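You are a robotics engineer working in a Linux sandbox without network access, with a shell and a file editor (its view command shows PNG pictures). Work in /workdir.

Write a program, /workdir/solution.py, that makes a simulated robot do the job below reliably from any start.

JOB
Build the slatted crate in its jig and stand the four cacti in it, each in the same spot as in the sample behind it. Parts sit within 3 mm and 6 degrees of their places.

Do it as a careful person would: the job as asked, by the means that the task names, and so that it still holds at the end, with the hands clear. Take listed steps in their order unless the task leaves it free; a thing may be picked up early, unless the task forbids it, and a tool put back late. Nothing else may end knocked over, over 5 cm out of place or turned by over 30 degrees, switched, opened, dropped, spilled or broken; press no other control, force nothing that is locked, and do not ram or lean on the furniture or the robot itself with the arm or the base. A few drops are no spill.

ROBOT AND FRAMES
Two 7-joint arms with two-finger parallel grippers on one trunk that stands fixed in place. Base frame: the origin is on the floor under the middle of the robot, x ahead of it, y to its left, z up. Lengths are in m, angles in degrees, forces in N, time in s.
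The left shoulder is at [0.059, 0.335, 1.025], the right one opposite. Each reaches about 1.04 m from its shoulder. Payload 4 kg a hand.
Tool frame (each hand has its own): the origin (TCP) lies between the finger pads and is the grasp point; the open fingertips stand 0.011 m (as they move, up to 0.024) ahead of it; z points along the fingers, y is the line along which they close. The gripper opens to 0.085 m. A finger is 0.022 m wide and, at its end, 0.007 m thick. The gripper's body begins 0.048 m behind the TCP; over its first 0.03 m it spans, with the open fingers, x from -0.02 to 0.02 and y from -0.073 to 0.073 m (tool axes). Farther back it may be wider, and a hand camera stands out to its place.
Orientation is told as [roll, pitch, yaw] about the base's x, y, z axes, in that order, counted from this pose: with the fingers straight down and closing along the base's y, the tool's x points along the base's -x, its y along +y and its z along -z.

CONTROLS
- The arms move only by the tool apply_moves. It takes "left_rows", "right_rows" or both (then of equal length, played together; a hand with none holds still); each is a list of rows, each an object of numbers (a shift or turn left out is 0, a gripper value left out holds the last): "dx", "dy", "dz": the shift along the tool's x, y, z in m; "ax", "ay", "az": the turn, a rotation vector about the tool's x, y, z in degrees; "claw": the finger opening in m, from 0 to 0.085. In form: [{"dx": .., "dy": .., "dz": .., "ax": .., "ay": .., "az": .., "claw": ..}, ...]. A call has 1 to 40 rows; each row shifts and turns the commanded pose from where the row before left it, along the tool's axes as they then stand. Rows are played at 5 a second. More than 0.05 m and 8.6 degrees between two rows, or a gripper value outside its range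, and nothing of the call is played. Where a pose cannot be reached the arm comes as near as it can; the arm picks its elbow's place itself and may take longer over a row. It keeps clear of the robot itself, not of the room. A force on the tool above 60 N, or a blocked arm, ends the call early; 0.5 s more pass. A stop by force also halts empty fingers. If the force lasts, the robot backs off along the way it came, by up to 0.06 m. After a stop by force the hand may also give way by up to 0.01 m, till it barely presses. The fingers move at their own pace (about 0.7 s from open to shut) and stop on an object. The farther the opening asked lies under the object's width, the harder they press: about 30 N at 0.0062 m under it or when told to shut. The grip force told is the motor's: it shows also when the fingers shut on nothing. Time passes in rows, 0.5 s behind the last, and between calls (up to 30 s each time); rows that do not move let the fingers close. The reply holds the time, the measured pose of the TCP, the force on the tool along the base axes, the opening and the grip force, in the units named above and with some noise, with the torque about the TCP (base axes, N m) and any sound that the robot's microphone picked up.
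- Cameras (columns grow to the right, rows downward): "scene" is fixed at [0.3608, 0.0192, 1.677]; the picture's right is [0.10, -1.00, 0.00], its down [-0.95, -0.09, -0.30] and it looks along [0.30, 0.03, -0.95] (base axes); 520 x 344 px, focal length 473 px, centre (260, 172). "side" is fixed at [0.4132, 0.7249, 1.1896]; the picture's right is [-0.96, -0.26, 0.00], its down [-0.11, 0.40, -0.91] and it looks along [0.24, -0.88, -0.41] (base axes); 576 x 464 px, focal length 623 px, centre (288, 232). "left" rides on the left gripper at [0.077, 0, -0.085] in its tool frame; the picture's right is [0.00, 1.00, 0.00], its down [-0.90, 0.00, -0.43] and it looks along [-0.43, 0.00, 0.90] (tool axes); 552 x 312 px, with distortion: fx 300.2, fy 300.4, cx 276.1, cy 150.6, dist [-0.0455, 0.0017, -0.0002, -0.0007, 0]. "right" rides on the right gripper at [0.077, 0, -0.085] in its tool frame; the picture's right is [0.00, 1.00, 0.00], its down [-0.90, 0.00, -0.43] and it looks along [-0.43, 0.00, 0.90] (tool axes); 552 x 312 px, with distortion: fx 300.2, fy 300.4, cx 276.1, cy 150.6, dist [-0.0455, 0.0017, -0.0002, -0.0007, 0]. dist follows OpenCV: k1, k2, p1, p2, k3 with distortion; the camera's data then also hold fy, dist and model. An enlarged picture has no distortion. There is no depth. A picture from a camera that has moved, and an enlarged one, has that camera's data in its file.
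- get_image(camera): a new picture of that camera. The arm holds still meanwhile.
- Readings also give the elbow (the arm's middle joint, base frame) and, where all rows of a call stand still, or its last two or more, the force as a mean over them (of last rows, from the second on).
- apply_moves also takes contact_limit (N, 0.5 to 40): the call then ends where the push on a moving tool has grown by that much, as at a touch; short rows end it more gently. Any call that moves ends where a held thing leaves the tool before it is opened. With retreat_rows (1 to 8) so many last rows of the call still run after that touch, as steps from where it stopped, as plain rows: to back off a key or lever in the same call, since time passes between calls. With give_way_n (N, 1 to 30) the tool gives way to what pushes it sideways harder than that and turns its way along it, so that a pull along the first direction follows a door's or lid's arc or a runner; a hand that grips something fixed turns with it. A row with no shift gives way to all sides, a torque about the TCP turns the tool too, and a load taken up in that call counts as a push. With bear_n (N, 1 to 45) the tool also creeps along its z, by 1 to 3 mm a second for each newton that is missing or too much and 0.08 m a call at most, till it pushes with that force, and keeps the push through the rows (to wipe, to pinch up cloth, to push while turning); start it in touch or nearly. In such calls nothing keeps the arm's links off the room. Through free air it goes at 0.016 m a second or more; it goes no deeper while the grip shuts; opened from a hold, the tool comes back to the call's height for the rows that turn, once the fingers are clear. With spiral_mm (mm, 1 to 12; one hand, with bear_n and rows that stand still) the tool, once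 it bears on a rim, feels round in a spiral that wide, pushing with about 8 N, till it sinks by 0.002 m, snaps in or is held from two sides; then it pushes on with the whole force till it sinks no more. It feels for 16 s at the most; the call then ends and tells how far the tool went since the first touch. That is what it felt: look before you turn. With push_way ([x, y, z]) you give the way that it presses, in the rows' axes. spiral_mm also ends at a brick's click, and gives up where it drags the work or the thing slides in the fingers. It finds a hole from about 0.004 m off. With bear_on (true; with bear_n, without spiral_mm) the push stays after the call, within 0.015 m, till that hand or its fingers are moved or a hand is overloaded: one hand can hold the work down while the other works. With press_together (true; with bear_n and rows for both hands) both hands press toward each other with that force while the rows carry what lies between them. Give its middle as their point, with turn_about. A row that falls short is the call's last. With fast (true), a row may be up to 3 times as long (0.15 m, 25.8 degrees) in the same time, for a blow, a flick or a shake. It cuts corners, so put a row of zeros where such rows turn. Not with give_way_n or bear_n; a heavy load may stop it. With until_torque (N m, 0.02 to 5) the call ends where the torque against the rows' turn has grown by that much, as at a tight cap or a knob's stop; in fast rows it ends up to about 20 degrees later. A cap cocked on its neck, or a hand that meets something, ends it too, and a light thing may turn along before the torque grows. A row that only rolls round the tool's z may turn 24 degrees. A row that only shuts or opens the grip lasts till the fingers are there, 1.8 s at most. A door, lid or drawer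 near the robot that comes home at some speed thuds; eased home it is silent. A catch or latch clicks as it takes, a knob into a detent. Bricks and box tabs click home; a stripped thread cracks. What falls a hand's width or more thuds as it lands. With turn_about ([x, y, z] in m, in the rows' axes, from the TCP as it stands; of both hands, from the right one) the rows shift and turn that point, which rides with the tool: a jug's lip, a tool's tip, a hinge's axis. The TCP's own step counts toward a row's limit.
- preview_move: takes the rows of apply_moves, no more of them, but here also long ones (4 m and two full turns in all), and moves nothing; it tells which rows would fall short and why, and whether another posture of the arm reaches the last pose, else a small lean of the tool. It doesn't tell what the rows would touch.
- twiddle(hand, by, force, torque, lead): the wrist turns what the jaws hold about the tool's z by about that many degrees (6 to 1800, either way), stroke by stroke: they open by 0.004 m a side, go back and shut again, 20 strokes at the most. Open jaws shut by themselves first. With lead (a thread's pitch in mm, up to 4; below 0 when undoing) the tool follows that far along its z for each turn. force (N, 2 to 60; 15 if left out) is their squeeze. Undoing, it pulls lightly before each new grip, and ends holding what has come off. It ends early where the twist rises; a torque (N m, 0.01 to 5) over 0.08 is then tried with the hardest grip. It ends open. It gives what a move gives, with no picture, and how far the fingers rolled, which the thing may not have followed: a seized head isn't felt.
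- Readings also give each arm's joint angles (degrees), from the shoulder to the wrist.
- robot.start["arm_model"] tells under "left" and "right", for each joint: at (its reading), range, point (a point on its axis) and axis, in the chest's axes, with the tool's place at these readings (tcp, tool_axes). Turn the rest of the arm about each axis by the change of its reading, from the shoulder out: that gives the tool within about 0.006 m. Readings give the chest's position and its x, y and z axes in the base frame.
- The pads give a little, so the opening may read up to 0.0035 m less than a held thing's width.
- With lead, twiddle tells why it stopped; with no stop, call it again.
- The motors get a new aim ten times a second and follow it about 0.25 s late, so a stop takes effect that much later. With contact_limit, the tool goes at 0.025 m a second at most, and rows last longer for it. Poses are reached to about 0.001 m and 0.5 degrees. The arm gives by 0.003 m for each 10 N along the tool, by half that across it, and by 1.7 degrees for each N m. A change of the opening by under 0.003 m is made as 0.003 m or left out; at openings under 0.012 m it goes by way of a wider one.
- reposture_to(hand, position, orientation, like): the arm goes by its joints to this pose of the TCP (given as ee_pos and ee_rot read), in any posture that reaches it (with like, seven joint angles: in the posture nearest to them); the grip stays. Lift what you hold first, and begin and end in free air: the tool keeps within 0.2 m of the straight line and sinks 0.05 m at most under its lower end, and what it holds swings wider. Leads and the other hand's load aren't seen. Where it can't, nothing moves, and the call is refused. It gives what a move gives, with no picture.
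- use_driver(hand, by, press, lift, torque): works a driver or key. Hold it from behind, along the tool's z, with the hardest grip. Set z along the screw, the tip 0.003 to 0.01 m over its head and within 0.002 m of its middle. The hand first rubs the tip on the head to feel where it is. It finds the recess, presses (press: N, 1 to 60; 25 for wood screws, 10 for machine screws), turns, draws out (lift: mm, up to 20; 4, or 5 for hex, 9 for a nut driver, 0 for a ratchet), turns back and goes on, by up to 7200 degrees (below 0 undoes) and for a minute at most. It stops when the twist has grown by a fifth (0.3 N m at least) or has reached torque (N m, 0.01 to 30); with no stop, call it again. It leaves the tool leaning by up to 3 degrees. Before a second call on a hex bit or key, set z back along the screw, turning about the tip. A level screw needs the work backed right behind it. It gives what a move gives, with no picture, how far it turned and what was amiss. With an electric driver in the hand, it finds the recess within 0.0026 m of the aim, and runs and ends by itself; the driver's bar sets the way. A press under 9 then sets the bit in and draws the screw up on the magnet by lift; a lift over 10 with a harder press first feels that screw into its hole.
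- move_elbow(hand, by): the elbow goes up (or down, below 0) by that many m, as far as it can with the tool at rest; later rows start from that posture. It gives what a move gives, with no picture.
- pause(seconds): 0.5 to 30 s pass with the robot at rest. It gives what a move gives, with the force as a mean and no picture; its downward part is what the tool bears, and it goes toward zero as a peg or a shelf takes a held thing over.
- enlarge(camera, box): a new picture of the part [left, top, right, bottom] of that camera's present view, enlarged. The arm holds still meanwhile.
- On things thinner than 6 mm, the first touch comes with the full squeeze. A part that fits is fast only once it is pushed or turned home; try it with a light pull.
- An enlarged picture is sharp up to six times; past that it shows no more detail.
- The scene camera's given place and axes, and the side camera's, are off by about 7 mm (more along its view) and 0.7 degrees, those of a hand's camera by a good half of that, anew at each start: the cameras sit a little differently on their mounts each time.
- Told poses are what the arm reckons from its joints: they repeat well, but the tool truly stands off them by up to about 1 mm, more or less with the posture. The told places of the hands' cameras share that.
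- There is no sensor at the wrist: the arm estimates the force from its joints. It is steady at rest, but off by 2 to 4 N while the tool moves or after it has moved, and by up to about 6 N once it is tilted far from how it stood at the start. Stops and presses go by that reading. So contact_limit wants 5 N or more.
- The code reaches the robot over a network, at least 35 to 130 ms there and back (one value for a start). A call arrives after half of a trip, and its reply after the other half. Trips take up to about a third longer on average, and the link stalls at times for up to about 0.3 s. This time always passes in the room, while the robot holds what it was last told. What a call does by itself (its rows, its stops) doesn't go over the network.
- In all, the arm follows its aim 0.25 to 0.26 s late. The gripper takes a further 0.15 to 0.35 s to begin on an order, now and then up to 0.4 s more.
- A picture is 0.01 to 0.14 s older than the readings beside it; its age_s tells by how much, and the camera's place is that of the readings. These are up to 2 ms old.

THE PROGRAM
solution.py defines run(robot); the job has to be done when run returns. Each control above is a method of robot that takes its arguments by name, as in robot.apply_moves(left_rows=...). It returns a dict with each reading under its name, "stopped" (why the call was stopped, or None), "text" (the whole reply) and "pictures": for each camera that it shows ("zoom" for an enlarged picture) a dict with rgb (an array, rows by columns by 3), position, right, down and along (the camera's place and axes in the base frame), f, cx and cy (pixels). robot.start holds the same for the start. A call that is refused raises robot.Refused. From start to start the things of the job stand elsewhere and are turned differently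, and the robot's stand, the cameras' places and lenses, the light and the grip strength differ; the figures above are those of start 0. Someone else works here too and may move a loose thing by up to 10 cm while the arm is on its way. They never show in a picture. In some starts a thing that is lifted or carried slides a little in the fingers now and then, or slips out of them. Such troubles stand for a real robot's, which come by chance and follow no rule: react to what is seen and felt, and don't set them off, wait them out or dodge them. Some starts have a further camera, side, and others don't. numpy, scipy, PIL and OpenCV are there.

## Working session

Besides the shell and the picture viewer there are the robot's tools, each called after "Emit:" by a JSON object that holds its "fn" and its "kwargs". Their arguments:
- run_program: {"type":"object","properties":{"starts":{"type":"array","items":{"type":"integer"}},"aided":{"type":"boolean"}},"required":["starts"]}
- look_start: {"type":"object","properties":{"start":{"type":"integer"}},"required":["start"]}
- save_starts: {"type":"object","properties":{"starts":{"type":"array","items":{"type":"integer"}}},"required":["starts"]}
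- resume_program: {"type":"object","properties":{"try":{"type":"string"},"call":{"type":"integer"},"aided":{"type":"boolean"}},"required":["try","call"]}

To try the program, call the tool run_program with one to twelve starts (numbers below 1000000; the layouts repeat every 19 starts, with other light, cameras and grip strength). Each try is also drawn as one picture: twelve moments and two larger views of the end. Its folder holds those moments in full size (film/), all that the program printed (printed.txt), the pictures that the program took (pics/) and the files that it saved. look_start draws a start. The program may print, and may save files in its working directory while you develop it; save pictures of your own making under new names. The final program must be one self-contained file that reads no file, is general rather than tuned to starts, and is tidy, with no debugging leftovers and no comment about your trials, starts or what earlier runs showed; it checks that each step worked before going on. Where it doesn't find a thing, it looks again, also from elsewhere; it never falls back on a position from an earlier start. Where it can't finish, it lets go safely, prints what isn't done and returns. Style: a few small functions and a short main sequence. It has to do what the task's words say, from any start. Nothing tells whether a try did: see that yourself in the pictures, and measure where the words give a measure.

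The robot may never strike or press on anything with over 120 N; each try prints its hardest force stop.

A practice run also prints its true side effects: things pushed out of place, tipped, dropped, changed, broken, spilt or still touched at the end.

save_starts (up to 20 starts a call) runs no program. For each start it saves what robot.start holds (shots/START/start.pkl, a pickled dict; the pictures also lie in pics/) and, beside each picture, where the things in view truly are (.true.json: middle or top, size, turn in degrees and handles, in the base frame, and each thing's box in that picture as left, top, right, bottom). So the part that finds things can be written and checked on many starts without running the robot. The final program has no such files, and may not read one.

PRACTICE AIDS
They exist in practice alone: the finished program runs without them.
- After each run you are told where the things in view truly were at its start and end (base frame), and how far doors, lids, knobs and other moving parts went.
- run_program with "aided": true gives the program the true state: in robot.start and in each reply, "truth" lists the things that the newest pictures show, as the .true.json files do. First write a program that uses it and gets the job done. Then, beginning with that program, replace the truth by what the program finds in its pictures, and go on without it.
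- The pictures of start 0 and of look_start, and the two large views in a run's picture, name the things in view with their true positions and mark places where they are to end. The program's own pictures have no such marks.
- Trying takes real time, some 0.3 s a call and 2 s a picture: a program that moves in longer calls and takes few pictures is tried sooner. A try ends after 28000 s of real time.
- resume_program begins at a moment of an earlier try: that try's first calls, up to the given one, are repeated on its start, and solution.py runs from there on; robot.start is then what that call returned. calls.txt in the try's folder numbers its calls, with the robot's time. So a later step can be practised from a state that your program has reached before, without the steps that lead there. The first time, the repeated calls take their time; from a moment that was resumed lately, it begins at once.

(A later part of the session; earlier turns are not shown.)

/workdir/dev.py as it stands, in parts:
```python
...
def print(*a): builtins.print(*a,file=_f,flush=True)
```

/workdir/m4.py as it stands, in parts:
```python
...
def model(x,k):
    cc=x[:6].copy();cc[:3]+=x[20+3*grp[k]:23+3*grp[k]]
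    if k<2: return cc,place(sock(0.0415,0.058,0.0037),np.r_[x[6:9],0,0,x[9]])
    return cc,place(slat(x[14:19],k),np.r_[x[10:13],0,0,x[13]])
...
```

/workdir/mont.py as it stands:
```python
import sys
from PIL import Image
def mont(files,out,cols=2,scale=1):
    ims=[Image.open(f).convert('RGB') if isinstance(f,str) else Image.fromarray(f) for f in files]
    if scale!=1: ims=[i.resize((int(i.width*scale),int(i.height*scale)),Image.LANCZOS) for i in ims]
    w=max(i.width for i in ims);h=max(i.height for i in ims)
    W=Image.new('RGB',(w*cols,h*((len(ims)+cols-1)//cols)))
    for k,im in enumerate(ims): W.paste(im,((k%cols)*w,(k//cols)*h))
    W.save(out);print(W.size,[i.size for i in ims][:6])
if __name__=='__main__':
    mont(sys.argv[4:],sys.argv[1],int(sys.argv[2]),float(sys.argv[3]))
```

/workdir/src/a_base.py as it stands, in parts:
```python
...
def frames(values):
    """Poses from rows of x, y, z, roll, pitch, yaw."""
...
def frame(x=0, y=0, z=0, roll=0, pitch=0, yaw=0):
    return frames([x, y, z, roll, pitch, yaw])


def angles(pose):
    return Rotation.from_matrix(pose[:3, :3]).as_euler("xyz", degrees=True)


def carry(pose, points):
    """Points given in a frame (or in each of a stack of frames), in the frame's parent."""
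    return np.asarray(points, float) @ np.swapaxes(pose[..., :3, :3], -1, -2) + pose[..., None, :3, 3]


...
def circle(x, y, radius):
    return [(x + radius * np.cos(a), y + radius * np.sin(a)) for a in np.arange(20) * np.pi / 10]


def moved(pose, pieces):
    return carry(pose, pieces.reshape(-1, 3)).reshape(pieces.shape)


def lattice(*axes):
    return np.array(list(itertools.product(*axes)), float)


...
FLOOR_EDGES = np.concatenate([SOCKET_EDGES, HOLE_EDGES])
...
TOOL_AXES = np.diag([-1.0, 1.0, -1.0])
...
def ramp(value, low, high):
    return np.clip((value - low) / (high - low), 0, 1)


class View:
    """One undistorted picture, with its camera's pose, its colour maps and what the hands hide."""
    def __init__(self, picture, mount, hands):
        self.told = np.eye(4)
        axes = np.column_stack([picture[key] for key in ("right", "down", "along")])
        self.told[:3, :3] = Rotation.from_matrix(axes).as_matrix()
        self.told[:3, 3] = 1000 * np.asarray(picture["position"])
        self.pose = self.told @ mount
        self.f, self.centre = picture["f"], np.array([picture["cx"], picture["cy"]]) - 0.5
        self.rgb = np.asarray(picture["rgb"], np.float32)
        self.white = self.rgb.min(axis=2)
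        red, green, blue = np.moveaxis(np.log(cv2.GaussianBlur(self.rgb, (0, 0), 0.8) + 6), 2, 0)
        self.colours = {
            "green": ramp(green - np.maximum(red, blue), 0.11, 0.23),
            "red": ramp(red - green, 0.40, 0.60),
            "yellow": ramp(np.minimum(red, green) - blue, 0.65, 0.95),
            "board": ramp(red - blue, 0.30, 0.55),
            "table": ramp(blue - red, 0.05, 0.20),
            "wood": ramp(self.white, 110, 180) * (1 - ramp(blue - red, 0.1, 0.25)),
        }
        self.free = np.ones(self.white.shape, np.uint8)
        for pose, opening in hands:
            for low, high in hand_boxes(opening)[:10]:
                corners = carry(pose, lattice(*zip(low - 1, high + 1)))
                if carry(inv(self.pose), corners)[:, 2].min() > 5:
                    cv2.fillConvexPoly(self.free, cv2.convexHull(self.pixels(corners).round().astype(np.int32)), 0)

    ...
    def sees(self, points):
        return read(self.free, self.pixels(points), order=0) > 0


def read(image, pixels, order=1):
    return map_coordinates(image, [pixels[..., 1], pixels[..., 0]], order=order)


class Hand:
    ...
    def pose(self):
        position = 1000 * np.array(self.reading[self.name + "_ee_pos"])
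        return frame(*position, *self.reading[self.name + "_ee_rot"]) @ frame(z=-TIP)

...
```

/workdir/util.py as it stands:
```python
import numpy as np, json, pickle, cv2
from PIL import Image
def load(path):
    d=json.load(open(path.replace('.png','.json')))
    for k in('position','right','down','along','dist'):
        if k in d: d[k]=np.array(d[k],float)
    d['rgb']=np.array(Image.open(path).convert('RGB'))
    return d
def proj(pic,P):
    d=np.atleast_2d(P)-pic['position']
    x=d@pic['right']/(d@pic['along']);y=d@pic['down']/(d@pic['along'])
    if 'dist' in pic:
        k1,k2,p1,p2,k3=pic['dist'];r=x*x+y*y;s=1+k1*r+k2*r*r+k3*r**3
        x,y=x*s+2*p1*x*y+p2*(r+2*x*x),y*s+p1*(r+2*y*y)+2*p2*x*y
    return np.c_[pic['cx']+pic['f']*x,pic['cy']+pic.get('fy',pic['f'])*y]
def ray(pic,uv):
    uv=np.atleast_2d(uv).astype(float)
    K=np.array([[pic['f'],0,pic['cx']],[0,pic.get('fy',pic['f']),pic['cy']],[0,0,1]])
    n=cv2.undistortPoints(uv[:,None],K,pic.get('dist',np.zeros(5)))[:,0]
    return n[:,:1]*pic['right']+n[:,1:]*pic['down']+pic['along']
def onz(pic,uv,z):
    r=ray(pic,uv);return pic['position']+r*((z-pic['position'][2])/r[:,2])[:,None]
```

View /workdir/v/a.png

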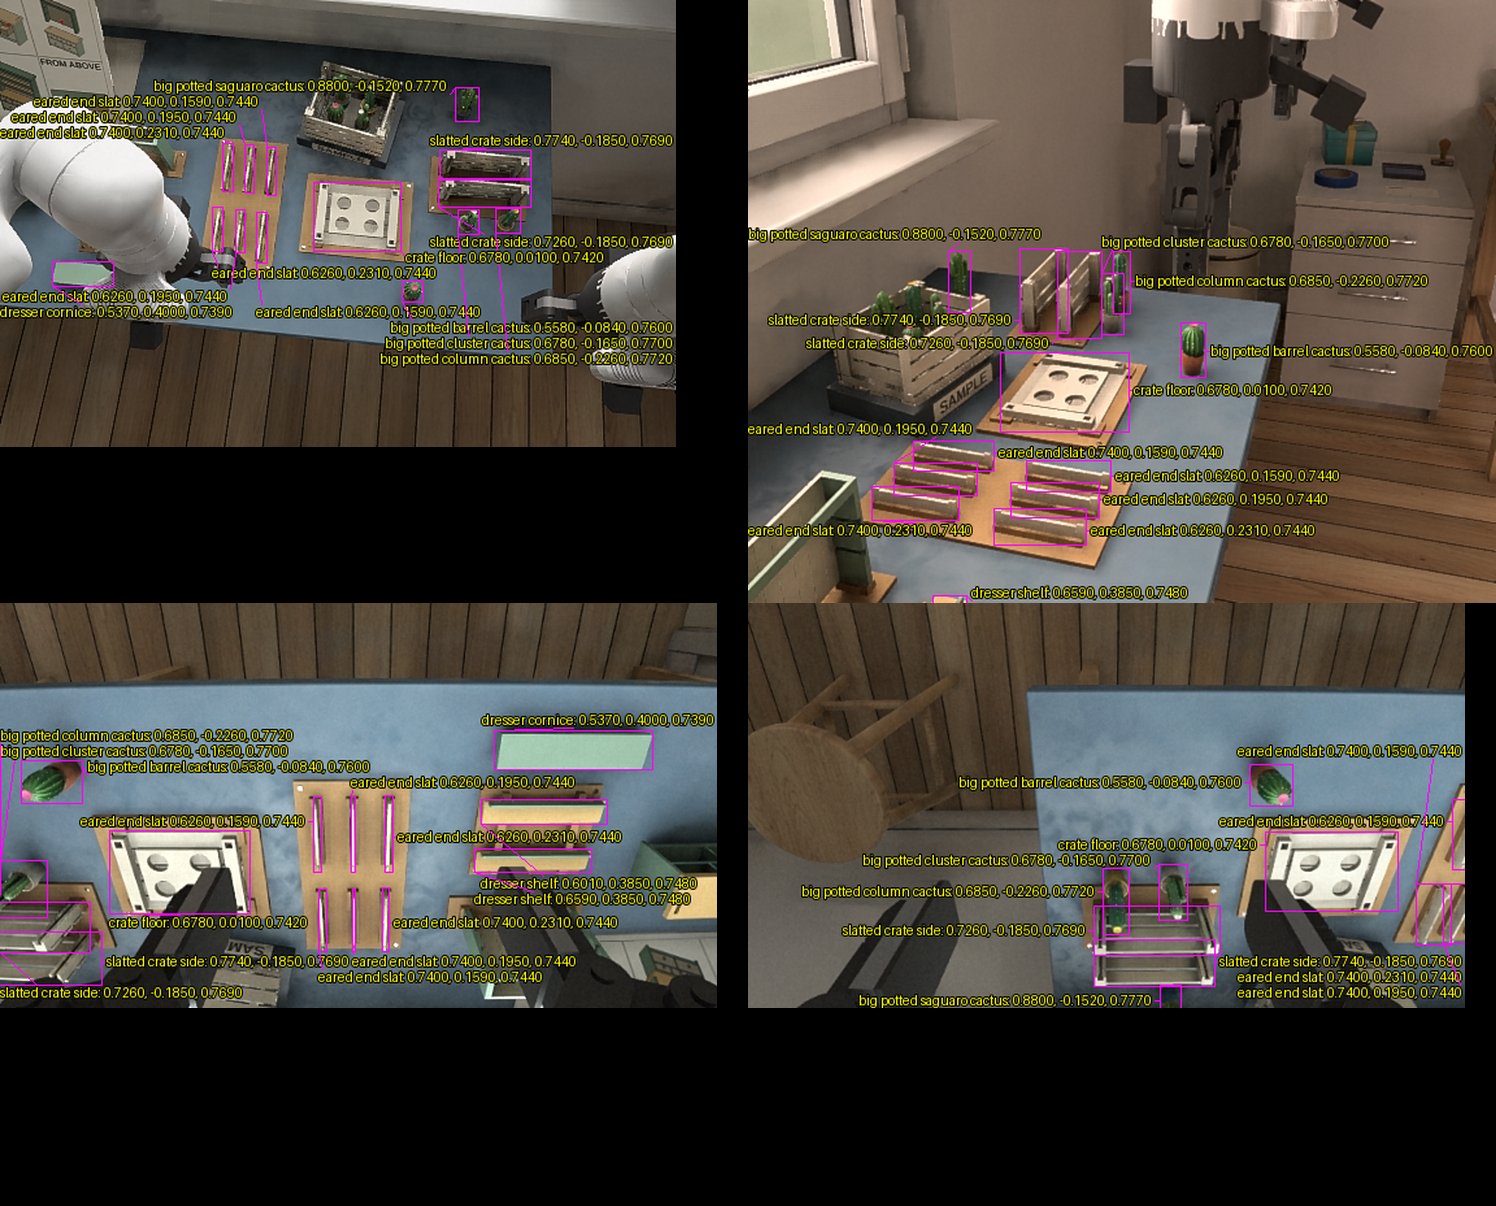

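```bash
cd /workdir; cat > src/b_vision.py <<'E'


# ---------------------------------------------------------------- fitting models to pictures
# A model is a function of a view and a pose. It gives pairs of an image and of edge pieces
# (in the thing's own frame) at which that image falls by about 1 toward the outside.

def wooden(pieces):
    return lambda view, pose: [(view.white / 45, pieces)]


def traced(views, model, pose):
    """The model's edges that each view can see: view, image, points, and 1 mm outward in pixels."""
    for view in views:
        for image, pieces in model(view, pose):
            pieces = pieces[view.sees(carry(pose, pieces[:, 0]))]
            if len(pieces):
                along = np.diff(view.pixels(moved(pose, pieces)), axis=1)[:, 0]
                outward = along[:, ::-1] * [-1, 1] / norm(along, axis=1, keepdims=True)
                yield view, image, pieces[:, 0], outward * view.scale(pose[:3, 3])


def agreement(traces, poses):
    """For each pose, the share of the model's edges that the pictures bear out."""
    total, count = np.zeros(len(poses)), 1
    for view, image, points, outward in traces:
        pixels = view.pixels(carry(poses, points))
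        gap = outward * max(0.9, 1.2 / norm(outward[0]))
        total += np.clip(read(image, pixels - gap) - read(image, pixels + gap), -0.3, 1).sum(axis=1)
        count += len(points)
    return total / count


def matched(traces, pose, span):
    """The steepest fall of the image within a span across each edge piece."""
    matches = []
    for view, image, points, outward in traces:
        scale = norm(outward[0])
        offsets = np.linspace(-1, 1, 25) * max(span, 1.5 / scale)
        pixels = view.pixels(carry(pose, points))
        line, gap = pixels[:, None] + offsets[:, None] * outward[:, None], outward[:, None] * max(0.35, 1 / scale)
        fall = read(image, line - gap) - read(image, line + gap)
        peak = fall.max(axis=1)
        crest = np.clip(fall - 0.8 * peak[:, None], 0, None) + 1e-9
        found = pixels + outward * (crest @ offsets / crest.sum(axis=1))[:, None]
        weight = ramp(peak, 0.1, 0.5) * (fall[:, [0, -1]].max(axis=1) < 0.9 * peak) * min(1.0, scale / 2)
        matches.append((view, points, found, outward * weight[:, None] / scale ** 2))
    return matches


def adjusted(matches, place, spread, start, tolerance):
    """The values, each within about its spread, for which place(values, view) fits the matches."""
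    def misfit(shares):
        gaps = [((view.pixels(carry(place(shares * spread, view), points)) - found) * across).sum(axis=1)
                for view, points, found, across in matches]
        gaps = np.concatenate(gaps + [[]]) / tolerance
        return np.r_[np.sign(gaps) * np.sqrt(np.log1p(gaps ** 2)), 4 * shares]
    return least_squares(misfit, start / spread, max_nfev=25).x * spread


def locate(views, model, guess, spread, pivot=None):
    """The pose near the guess that fits best, and its agreement.

    The spread bounds the shifts and turns, which are taken in the pivot's frame."""
    pivot = guess if pivot is None else pivot
    spread, local = np.maximum(spread, 0.01), inv(pivot) @ guess

    def place(values, view=None):
        return pivot @ frames(values) @ local

    traces = list(traced(views, model, guess))
    if not traces:
        return guess, 0.0
    points = carry(local, np.concatenate([trace[2] for trace in traces]))
    levers = [norm(np.delete(points, axis, axis=1), axis=1).mean() for axis in range(3)]
    grain = max(1.0, 1.2 / max(norm(trace[3][0]) for trace in traces))
    steps = grain * np.r_[1, 1, 1, np.degrees(1 / np.array(levers))]
    grid = lattice(*[step * np.arange(-count, count + 1) for step, count in zip(steps, spread // steps)])
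    scores = np.concatenate([agreement(traces, place(some)) for some in np.array_split(grid, len(grid) // 500 + 1)])
    values = grid[np.argmax(scores - 0.02 * norm(grid / spread, axis=1))]
    for span in (1.6, 1.0, 0.7):
        traces = list(traced(views, model, place(values)))
        values = adjusted(matched(traces, place(values), span), place, spread, values, 0.3 * span * grain)
    return place(values), agreement(traces, place(values[None]))[0]
E
cat > dv.py <<'E'
import pickle,sys,time,os
for f in ('a_base','b_vision','c_parts'):
    if os.path.exists(f'/workdir/src/{f}.py'): exec(open(f'/workdir/src/{f}.py').read())
from mont import mont
np.set_printoptions(precision=2,suppress=True,linewidth=150)
def mk(d,mount=np.eye(4)):
    T=d['told']
    v=View(dict(right=T[:3,0],down=T[:3,1],along=T[:3,2],position=T[:3,3]/1000,f=d['f'],cx=d['centre'][0]+.5,cy=d['centre'][1]+.5,rgb=d['rgb']),mount,[])
    v.free=d['free']
    if 'pose' in d: v.pose=d['pose'].copy()
    return v
def over(v,model,pose,k=1,col=(255,0,0),im=None):
    if im is None: im=cv2.resize(v.rgb.astype('u1'),None,fx=k,fy=k,interpolation=cv2.INTER_CUBIC)
    for _,_,pts,out in traced([v],model,pose):
        for u,w in (v.pixels(carry(pose,pts))+.5)*k-.5:
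            cv2.circle(im,(int(round(u*8)),int(round(w*8))),6,col,-1,cv2.LINE_AA,3)
    return im
def six(p): return np.r_[p[:3,3],angles(p)]
E
cat > t1.py <<'E'
from dv import *
for st,y0 in((1,-90),(3,60)):
  D=pickle.load(open(f'runs/008_start{st}/survey.pkl','rb'))
  ims=[]
  for h in('left','right'):
    vs=[mk(D[h+str(i)]) for i in range(4)]
    F=frame(678+4,y0-3,748);M=[];t=time.time()
    for v in vs:
        p,s=locate([v],wooden(FLOOR_EDGES),F,[14,14,0,0,0,3])
        p,s=locate([v],wooden(FLOOR_EDGES),p,[3,3,6,1,1,1])
        print(six(p),round(s,2))
        M+=matched(traced([v],wooden(FLOOR_EDGES),p),p,0.7)
    def place(x,v): return v.pose@inv(v.told@frames(x[:6]))@F@frames(x[6:])
    sp=np.array([12,12,12,2,2,2,20,20,.5,.1,.1,10.])
    x=np.zeros(12)
    for tol in(10,2,.4): x=adjusted(M,place,sp,x,tol)
    print(h,x[:6],six(F@frames(x[6:])),time.time()-t)
    for v in vs:
        v.pose=v.told@frames(x[:6]);G=F@frames(x[6:])
        print('   ',six(inv(G)@locate([v],wooden(FLOOR_EDGES),G,[2,2,2,.1,.1,.3])[0]))
        ims.append(over(v,wooden(FLOOR_EDGES),G))
mont([ims[i] for i in(0,1,6,7)],'v/a.png',2,1.3)
E
python3 t1.py
```

```text
[676.49 -90.95 743.38  -0.2   -0.13   0.27] 0.98
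[677.92 -91.73 744.12   0.09  -0.02   0.31] 0.99
[679.38 -89.15 744.73   0.12   0.23   0.34] 0.99
[676.49 -88.58 743.99  -0.16   0.14   0.36] 0.98
left [ 2.6   1.9  -2.94 -0.16 -0.36  0.83] [676.8  -90.17 747.7    0.    -0.01  -0.56] 0.5184693336486816
    [ 0.01 -0.03 -0.22  0.   -0.03 -0.05]
    [ 0.07  0.08 -0.11  0.    0.   -0.02]
    [-0.04  0.05 -0.04  0.01  0.01  0.04]
    [ 0.13  0.    0.24 -0.02  0.    0.01]
[671.28 -89.99 755.53  -0.12   0.26   0.1 ] 0.98
[678.93 -87.63 758.11   0.19  -0.03   0.21] 0.98
[678.47 -91.38 759.2   -0.06  -0.11   0.18] 0.99
[677.56 -95.58 757.45  -0.25  -0.03   0.17] 0.99
right [-1.28 -2.68 10.99 -0.69  0.13  0.02] [678.14 -90.64 747.82  -0.    -0.01   0.18] 0.4534008502960205
    [ 0.03  0.   -0.19  0.   -0.03  0.01]
    [ 0.08 -0.09 -0.14 -0.    0.    0.02]
    [-0.02  0.02  0.41 -0.    0.01 -0.02]
    [ 0.05  0.02  0.13  0.01 -0.    0.01]
[678.07  63.88 746.76   0.11  -0.08   0.13] 0.96
[674.02  61.42 746.5    0.09   0.04   0.06] 0.93
[676.17  57.63 745.95   0.11   0.15   0.17] 0.99
[680.32  59.23 746.59   0.04  -0.07   0.15] 0.99
left [-0.7  -1.5  -1.55 -0.2  -0.51  0.48] [676.93  60.53 747.66   0.02  -0.01  -0.49] 0.42183637619018555
    [-0.28  0.01  0.15  0.   -0.03 -0.06]
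    [ 0.06 -0.1   0.04  0.    0.   -0.02]
    [-0.12  0.17 -0.18  0.01  0.01  0.13]
    [ 0.25 -0.11  0.06 -0.    0.    0.01]
[676.04  61.27 754.71   0.23  -0.69   0.44] 0.97
[679.36  62.85 755.61  -0.12  -0.07   0.23] 0.99
[679.64  61.3  756.94  -0.15  -0.25   0.23] 0.99
[680.19  58.29 755.2    0.07  -0.17   0.22] 0.98
right [ 3.33  2.19  8.06  0.59 -0.7   0.41] [679.97  61.09 748.31   0.    -0.    -0.24] 0.4389946460723877
    [ 0.2   0.05 -0.19 -0.01 -0.01 -0.07]
    [-0.26 -0.02 -0.28  0.   -0.   -0.07]
    [ 0.07 -0.14  0.68  0.   -0.01  0.06]
    [ 0.07  0.15 -0.34 -0.01 -0.   -0.06]
(1434, 818) [(717, 409), (717, 409), (717, 409), (717, 409)]
```

View /workdir/v/a.png

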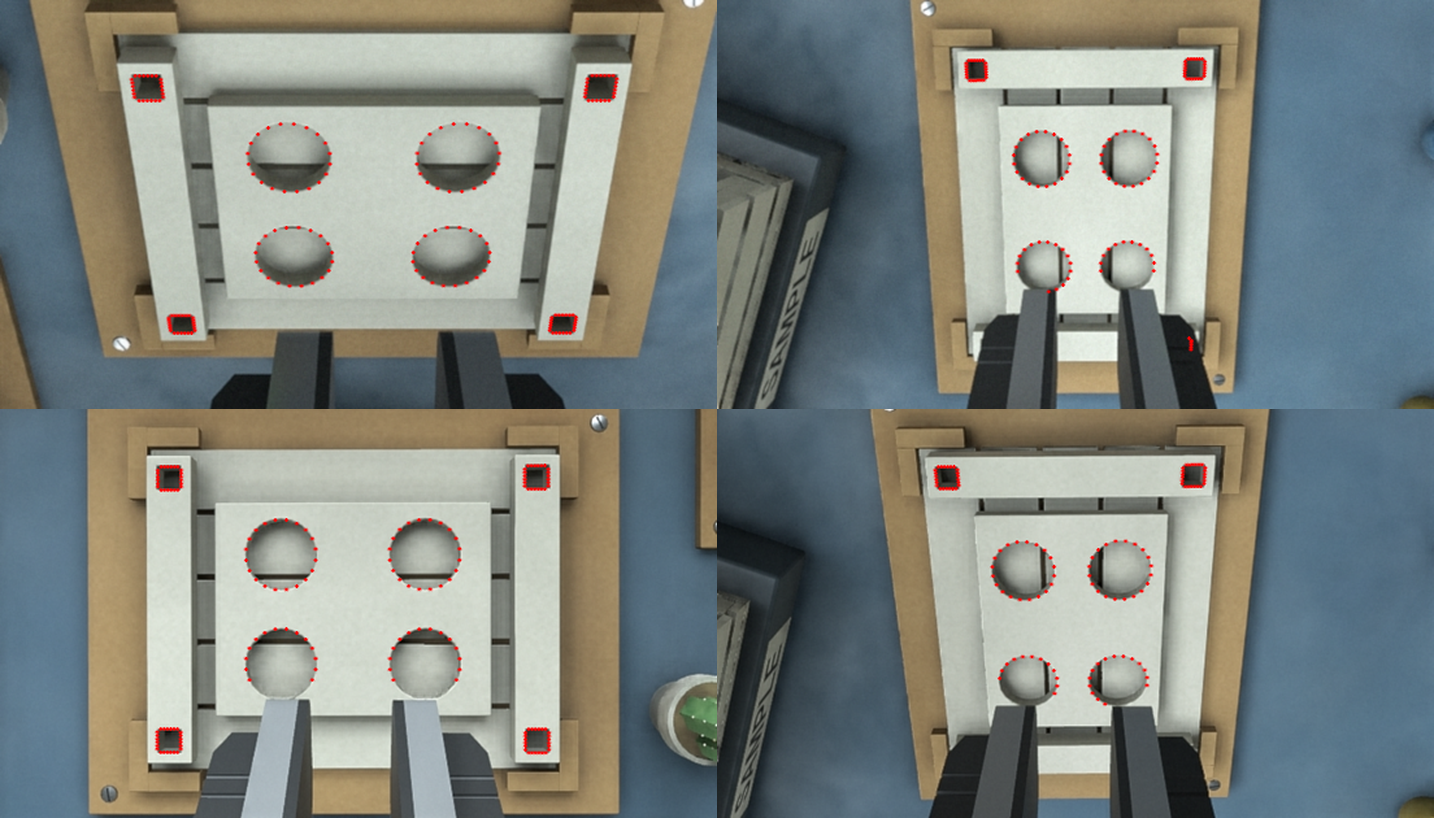

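```bash
cd /workdir; cat > t2.py <<'E'
from dv import *
cam=np.eye(4);cam[:3,:3]=TOOL_AXES@Rotation.from_matrix(np.array([[0,1,0],[-.9026,0,-.4305],[-.4305,0,.9026]]).T).as_matrix();cam[:3,3]=TOOL_AXES@[77,0,-85]+[0,0,24]
ims=[];mounts={}
for st,y0 in((1,-90),(3,60)):
  D=pickle.load(open(f'runs/008_start{st}/survey.pkl','rb'))
  for h in('left','right'):
    vs=[mk(D[h+str(i)]) for i in range(4)]
    F=frame(678,y0,748);M=[]
    for v in vs:
        p,s=locate([v],wooden(FLOOR_EDGES),F,[14,14,0,0,0,3])
        p,s=locate([v],wooden(FLOOR_EDGES),p,[3,3,10,1,1,1])
        M+=matched(traced([v],wooden(FLOOR_EDGES),p),p,0.7)
    def place(x,v): return v.pose@inv(v.told@frames(x[:6]))@F@frames(x[6:])
    sp=np.array([12,12,25,2,2,2,20,20,.5,.1,.1,10.])
    x=np.zeros(12)
    for tol in(10,2,.4): x=adjusted(M,place,sp,x,tol)
    mounts[st,h]=frames(x[:6])
    v=vs[1];v.pose=cam@frames(x[:6])
    k=4;im=cv2.resize(v.rgb.astype('u1'),None,fx=k,fy=k,interpolation=cv2.INTER_CUBIC)
    g=6.5
    for s in(1,-1):
        P=np.array([(11,s*g,20),(11,s*g,0),(-11,s*g,0),(-11,s*(g+7),0),(-11,s*(g+7),15)])
        cv2.polylines(im,[((v.pixels(P)+.5)*k-.5).round().astype('i4')],False,(255,0,0),1)
    c=((v.pixels(np.array([[0,0,0.]]))[0])*k).astype(int);sc=v.scale((0,0,0))*k
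    crop=im[max(0,c[1]-int(12*sc)):c[1]+int(12*sc),c[0]-int(22*sc):c[0]+int(22*sc)]
    ims.append(cv2.resize(crop,None,fx=15/sc,fy=15/sc))
pickle.dump(mounts,open('v/mounts.pkl','wb'))
mont(ims,'v/a.png',2,1)
E
python3 t2.py; python3 -c "
import pickle;d=pickle.load(open('shots/0/start.pkl','rb'));print({k:v for k,v in d['pictures']['left'].items() if k!='rgb'});print(d['arm_model']['left']['range'],d['arm_model']['right']['range'])"
```

```text
(1318, 720) [(659, 360), (658, 359), (659, 359), (658, 359)]
{'position': array([0.4263, 0.204 , 1.0778]), 'right': array([2.0e-04, 1.0e+00, 2.2e-03]), 'down': array([ 0.9035, -0.0012,  0.4285]), 'along': array([ 0.4285,  0.0019, -0.9035]), 'f': 300.2, 'cx': 276.1, 'cy': 150.6, 'fy': 300.4, 'dist': array([-0.0455,  0.0017, -0.0002, -0.0007,  0.    ]), 'model': 'radial', 'age_s': 0.048}
[[-175.0, 175.0], [-126.0, 126.0], [-175.0, 175.0], [2.0, 145.0], [-175.0, 175.0], [-117.0, 117.0], [-175.0, 175.0]] [[-175.0, 175.0], [-126.0, 126.0], [-175.0, 175.0], [2.0, 145.0], [-175.0, 175.0], [-117.0, 117.0], [-175.0, 175.0]]
```

View /workdir/v/a.png

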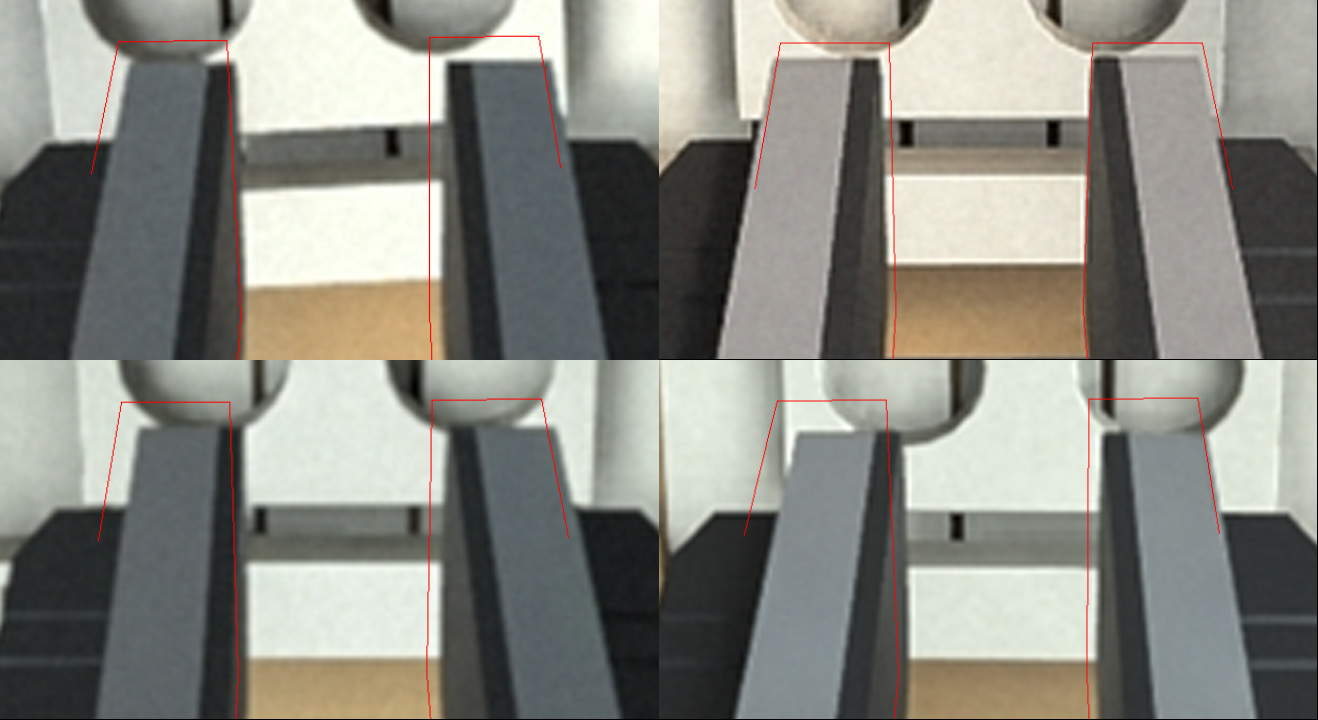

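```bash
cd /workdir; cat > src/c_parts.py <<'E'


# ---------------------------------------------------------------- the cacti

def beads(*stems):
    """Rows of x, y, z, radius along stems given as (one end, other end, radius)."""
    return np.concatenate([np.linspace([*a, radius], [*b, radius], int(norm(np.subtract(a, b)) / 2) + 1)
                           for a, b, radius in stems])


def upright(x, y, low, high, radius):
    return (x, y, low), (x, y, high), radius


# A cactus's frame lies under the middle of its pot. Each kind has its green stems, its flower,
# the colours of its pot and flower, and the height at which the fingertips hold it.
KINDS = {
    "barrel": (beads(upright(0, 0, 33, 44, 12.3)), [(0, 0, 55.5, 4.2)], "red", "pink", 29),
    "cluster": (beads(upright(1.1, 5.5, 28, 74, 4.9), upright(-4.2, -3, 28, 65, 5.4), upright(5.6, -3.2, 28, 51, 4.6)),
                [(-4.2, -3, 71, 3.4)], "grey", "white", 40),
    "column": (beads(upright(0, 0, 28, 73, 7.2)), [(0, 0, 80, 3.4)], "yellow", "yellow", 50),
    "saguaro": (beads(upright(0, 0, 28, 87, 6.2), upright(12.6, 0, 54, 76, 3.4), upright(-12.6, 0, 63, 81, 3.4),
                      ((0, 0, 54), (12.6, 0, 54), 3.4), ((0, 0, 63), (-12.6, 0, 63), 3.4)), [], "blue", None, 58),
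}
POT = np.concatenate([np.c_[circle(0, 0, radius), [z] * 20] for radius, z in ((9.4, 0), (13.5, 17), (13.5, 25.5))])


def hidden(points, eye, spheres):
    """Which points have a sphere on their line of sight, in front of them or behind."""
    sight = (points - eye) / norm(points - eye, axis=1, keepdims=True)
    centres = spheres[:, :3] - eye
    return ((centres ** 2).sum(axis=1) - (sight @ centres.T) ** 2 < (spheres[:, 3] - 0.03) ** 2).any(axis=1)


def cactus_model(stems, flower, pot_colour):
    plant = np.array([*stems, *flower])

    def model(view, pose):
        eye = carry(inv(pose), [view.pose[:3, 3]])[0]
        sight = (stems[:, :3] - eye) / norm(stems[:, :3] - eye, axis=1, keepdims=True)
        across = np.cross(sight, (0, 0, 1))
        across /= norm(across, axis=1, keepdims=True)
        normals = np.array([c * across + s * np.cross(sight, across) for c, s in circle(0, 0, 1)])
        points = (stems[:, :3] + stems[:, 3:] * normals).reshape(-1, 3)
        green = np.stack([points, points + 0.1 * np.cross(normals, sight).reshape(-1, 3)], axis=1)
        hull = POT[cv2.convexHull(view.pixels(carry(pose, POT)).astype(np.float32), True, returnPoints=False)[:, 0]]
        rim = hull + (np.roll(hull, -1, axis=0) - hull) * np.array([0.5, 0.55])[:, None, None]
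        rim = rim.swapaxes(0, 1)
        return [(1.3 * view.colours["green"], green[~hidden(points, eye, plant) & (points[:, 2] > 27)]),
                (1.3 * view.colours[pot_colour], rim[~hidden(rim[:, 0], eye, plant)])]
    return model
E
python3 - <<'E'
import re
s=open('/workdir/src/a_base.py').read()
s=s.replace('''            "board": ramp''','''            "pink": ramp(np.minimum(red - green - 0.1, blue - green + 0.1), 0.08, 0.2),
            "blue": ramp(blue - red, 0.25, 0.5),
            "grey": ramp(self.white, 70, 130) * (1 - ramp(abs(blue - red), 0.12, 0.25)),
            "board": ramp''')
s=s.replace("lattice(*zip(low - 1, high + 1))","lattice(*zip(low - 1.5, high + 1.5))")
open('/workdir/src/a_base.py','w').write(s)
E
ls runs/006_start11 runs/006_start11/pics/*.png runs/007_start4/pics/*.png | tr '\n' ' ' | sed 's#runs/00._start[0-9]*/pics/##g'; cat m5.py | head -40
```

```text
000_left.png 000_right.png 000_scene.png 000_side.png 011_left.png 012_zoom.png 013_zoom.png 016_zoom.png 017_zoom.png 030_right.png 031_zoom.png 034_right.png 035_zoom.png 037_right.png 038_zoom.png 042_right.png 043_zoom.png 044_zoom.png 045_zoom.png 049_right.png 050_zoom.png 054_right.png 055_zoom.png 058_right.png 059_zoom.png 063_right.png 065_right.png 070_right.png 076_right.png 078_right.png 083_right.png 089_right.png 092_right.png 097_right.png 000_left.png 000_right.png 000_scene.png 000_side.png 005_right.png 006_zoom.png 009_right.png 010_zoom.png 012_right.png 013_zoom.png 016_right.png 017_zoom.png 019_right.png 020_zoom.png 023_right.png 024_zoom.png 026_right.png 031_right.png 035_right.png 040_right.png 043_right.png 048_right.png 051_right.png 057_right.png 060_right.png 065_right.png 068_right.png 073_right.png 078_right.png 083_right.png 086_right.png 091_right.png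 095_right.png 099_right.png 103_right.png 108_right.png 111_right.png 116_right.png 119_right.png 124_right.png 127_right.png 132_right.png 135_right.png 140_right.png 143_right.png 148_right.png 151_right.png 156_right.png  runs/006_start11: calls.txt film film.png log.txt pics printed.txt solution.py from fitdev import *
from mont import mont
np.set_printoptions(precision=1,suppress=True,linewidth=170)
def green(rgb):
    L=np.log(cv2.GaussianBlur(rgb.astype('f4'),(0,0),0.8)+6)
    return L[...,1]-np.maximum(L[...,0],L[...,2])
def dist(o,r,caps):
    out=[]
    for a,b,rad in caps:
        A=a-o;B=b-a;Ap=A-(r@A)[:,None]*r;Bp=B-(r@B)[:,None]*r
        t=np.clip(-(Ap*Bp).sum(1)/((Bp*Bp).sum(1)+1e-12),0,1)
        out.append(np.linalg.norm(Ap+t[:,None]*Bp,axis=1)-rad)
    return np.min(out,0)
def run(pics,pos,yaw,make,x0,flower=None):
    R=Rot.from_euler('z',yaw,degrees=True).as_matrix();D=[]
    for p in pics:
        V,U=np.mgrid[0:315:2,0:552:2];r=ray(p,np.c_[U.ravel(),V.ravel()]+.5);r/=np.linalg.norm(r,axis=1)[:,None]
        caps=[(pos+R@a/1000,pos+R@b/1000,q/1000) for a,b,q in make(x0)]
        k=dist(p['position'],r,caps)<0.006
        if flower is not None:
            f=pos+R@np.array(flower[:3])/1000;k&=dist(p['position'],r,[(f,f,flower[3]/1000)])>0
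        D.append((r[k],np.clip((green(p['rgb'])[V,U].ravel()[k]-0.1)/0.12,0,1),U.ravel()[k],V.ravel()[k]))
    n=len(x0)
    def res(x,s):
        o=[]
        for i,(p,(r,g,_,_)) in enumerate(zip(pics,D)):
            caps=[(pos+x[n:n+3]/1000*[1,1,0]+R@a/1000,pos+x[n:n+3]/1000*[1,1,0]+R@b/1000,q/1000) for a,b,q in make(x[:n])]
            d=dist(p['position']+x[n+3]/1000*p['right']+x[n+4]/1000*p['down']+x[n+2]/1000*p['along'],r,caps)
            o.append(1/(1+np.exp(np.clip(d/s,-30,30)))-g)
        return np.r_[np.concatenate(o),x[n:]*[0.3,0.3,5,0.3,0.3],(x[:n]-x0)*0.05]
    x=np.r_[x0,np.zeros(5)]
    for s in(0.001,0.0004): x=least_squares(res,x,args=(s,),loss='soft_l1',f_scale=0.3).x
    print(x[:n],x[n:])
    ims=[];e=res(x,0.0002);k=0
    for p,(r,g,U,V) in zip(pics,D):
        im=p['rgb'].copy();q=e[k:k+len(g)];k+=len(g);im[V[q>.5],U[q>.5]]=(255,0,0);im[V[q<-.5],U[q<-.5]]=(0,0,255);ims.append(im[:,150:400])
    return ims
A=np.array
P='runs/007_start4/pics/';Q='runs/006_start11/pics/';c=np.load('v/x11.npy')[:6]
ims=[]
```

```bash
cd /workdir; sed -n 40,60p m5.py | cut -c1-260; cat > t3.py <<'E'
from dv import *
from util import load
P='runs/007_start4/pics/';Q='runs/006_start11/pics/';c=np.load('v/x11.npy')[:6]
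def vw(f,m=np.eye(4)): return View(load(f),m,[])
m=np.eye(4);m[:3,3]=c[:3]*1000;m[:3,:3]=Rotation.from_rotvec(c[3:]).as_matrix()
ims=[]
def test(kind,vs,g):
    mod=cactus_model(*KINDS[kind][:3]);t=time.time()
    p,s=locate(vs,mod,g,[8,8,4,0,0,0]);p,s=locate(vs,mod,p,[2,2,2,0,0,15]);print(kind,six(p),round(s,2),round(time.time()-t,2))
    for v in vs[:4]:
        im=over(v,mod,p);u=int(v.pixels(carry(p,[(0,0,40)]))[0,0]);u=min(max(u,130),420);ims.append(im[:,u-130:u+130])
test('barrel',[vw(P+f'{i:03d}_zoom.png') for i in(6,10,13)],frame(639,-251,730))
test('cluster',[vw(P+f'{i:03d}_zoom.png') for i in(17,20,24)],frame(559,-261,730,yaw=113))
test('saguaro',[vw(Q+f'{i:03d}_zoom.png',m) for i in(43,50,55)],frame(596,-184,730,yaw=79))
test('column',[vw(Q+f'{i:03d}_zoom.png',m) for i in(44,50,55)],frame(584,-251,730))
mont(ims,'v/a.png',6,1)
E
python3 t3.py
```

```text
ims=[]
clu=lambda x:[(A([x[i],x[i+1],x[12]]),A([x[i],x[i+1],x[i+2]]),x[i+3]) for i in(0,4,8)]
ims+=run([load(P+f'{n:03d}_zoom.png') for n in(6,10,13)],A([0.559,-0.261,0.73]),113,clu,A([1,5.5,73,5,-3,-5,66,5,5,-3,50,4.5,29.]),[-3,-5,75,5.5])
sag=lambda x:[(A([0,0,x[0]]),A([0,0,x[1]]),x[2]),(A([x[3],0,x[4]]),A([x[3],0,x[5]]),x[6]),(A([-x[3],0,x[7]]),A([-x[3],0,x[8]]),x[6]),(A([0,0,x[4]]),A([x[3],0,x[4]]),x[6]),(A([0,0,x[7]]),A([-x[3],0,x[7]]),x[6])]
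ims+=run([load(P+f'{n:03d}_zoom.png') for n in(17,20,24)],A([0.588,-0.169,0.73]),-29,sag,A([30,86,6.5,12,58,76,3.3,58,76.]))
one=lambda x:[(A([0,0,x[0]]),A([0,0,x[1]]),x[2])]
ims+=run([corr(load(Q+f'{n:03d}_zoom.png'),c) for n in(38,45)],A([0.584,-0.251,0.73]),0,one,A([30,75,7.5]),[0,0,83,6.5])
ims+=run([corr(load(Q+f'{n:03d}_zoom.png'),c) for n in(31,43)],A([0.578,-0.314,0.73]),0,one,A([36,44,12.5]),[0,0,59,7])

# pot profile from the side view
p=corr(load(Q+'045_zoom.png'),c);r=ray(p,[[247,112],[321,112],[247,92],[320,92],[260,52],[308,52],[283,269]]);print((p['position']+r*((0.584-p['position'][0])/r[:,0])[:,None]-[0.584,-0.251,0.73])*1000)
barrel [ 642.74 -250.99  730.38   -0.      0.     -0.01] 0.34 0.1
cluster [ 559.69 -258.58  731.41   -0.      0.    114.94] 0.36 0.14
saguaro [ 596. -184.  730.    0.    0.   79.] 0.0 0.01
column [ 585.07 -250.08  732.54   -0.     -0.      0.02] 0.71 0.08
(1560, 630) [(260, 315), (260, 315), (260, 315), (260, 315), (260, 315), (260, 315)]
```

View /workdir/v/a.png

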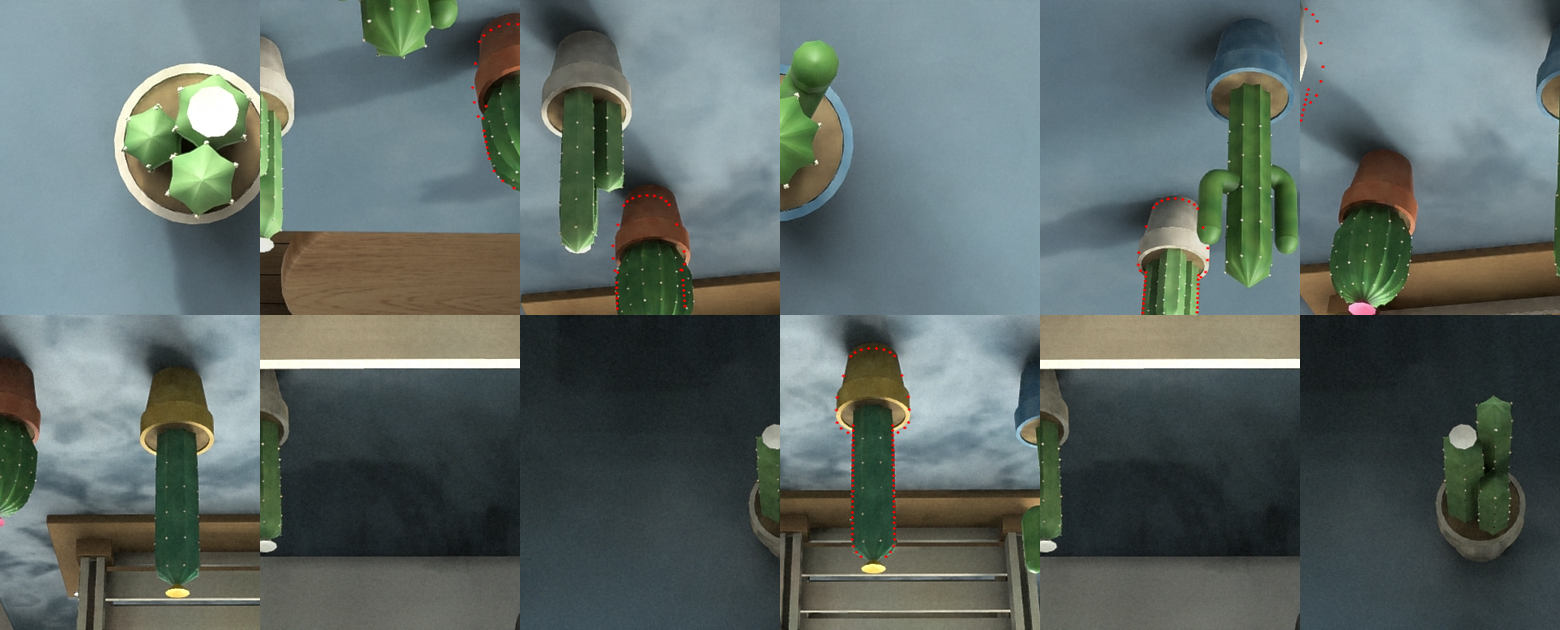

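```bash
cd /workdir; sed -i '/^test(/d;/^mont(/d' t3.py; cat >> t3.py <<'E'
test('cluster',[vw(P+f'{i:03d}_zoom.png') for i in(6,10,13)],frame(559,-261,730,yaw=113))
test('saguaro',[vw(P+f'{i:03d}_zoom.png') for i in(17,20,24)],frame(588,-169,730,yaw=-29))
test('column',[vw(Q+f'{i:03d}_zoom.png',m) for i in(38,44,45)],frame(584,-251,730))
test('barrel',[vw(Q+f'{i:03d}_zoom.png',m) for i in(31,35,43)],frame(578,-314,730))
mont(ims,'v/a.png',6,1)
E
python3 t3.py
```

```text
cluster [ 561.34 -261.1   726.7    -0.     -0.    114.1 ] 0.45 0.29
saguaro [ 589.1  -168.77  727.82    0.      0.    -28.51] 0.71 0.24
column [ 585.1  -250.1   732.6    -0.     -0.      0.16] 0.62 0.22
barrel [ 579.14 -314.37  731.9     0.     -0.     -0.15] 0.28 0.14
(1560, 630) [(260, 315), (260, 315), (260, 315), (260, 315), (260, 315), (260, 315)]
```

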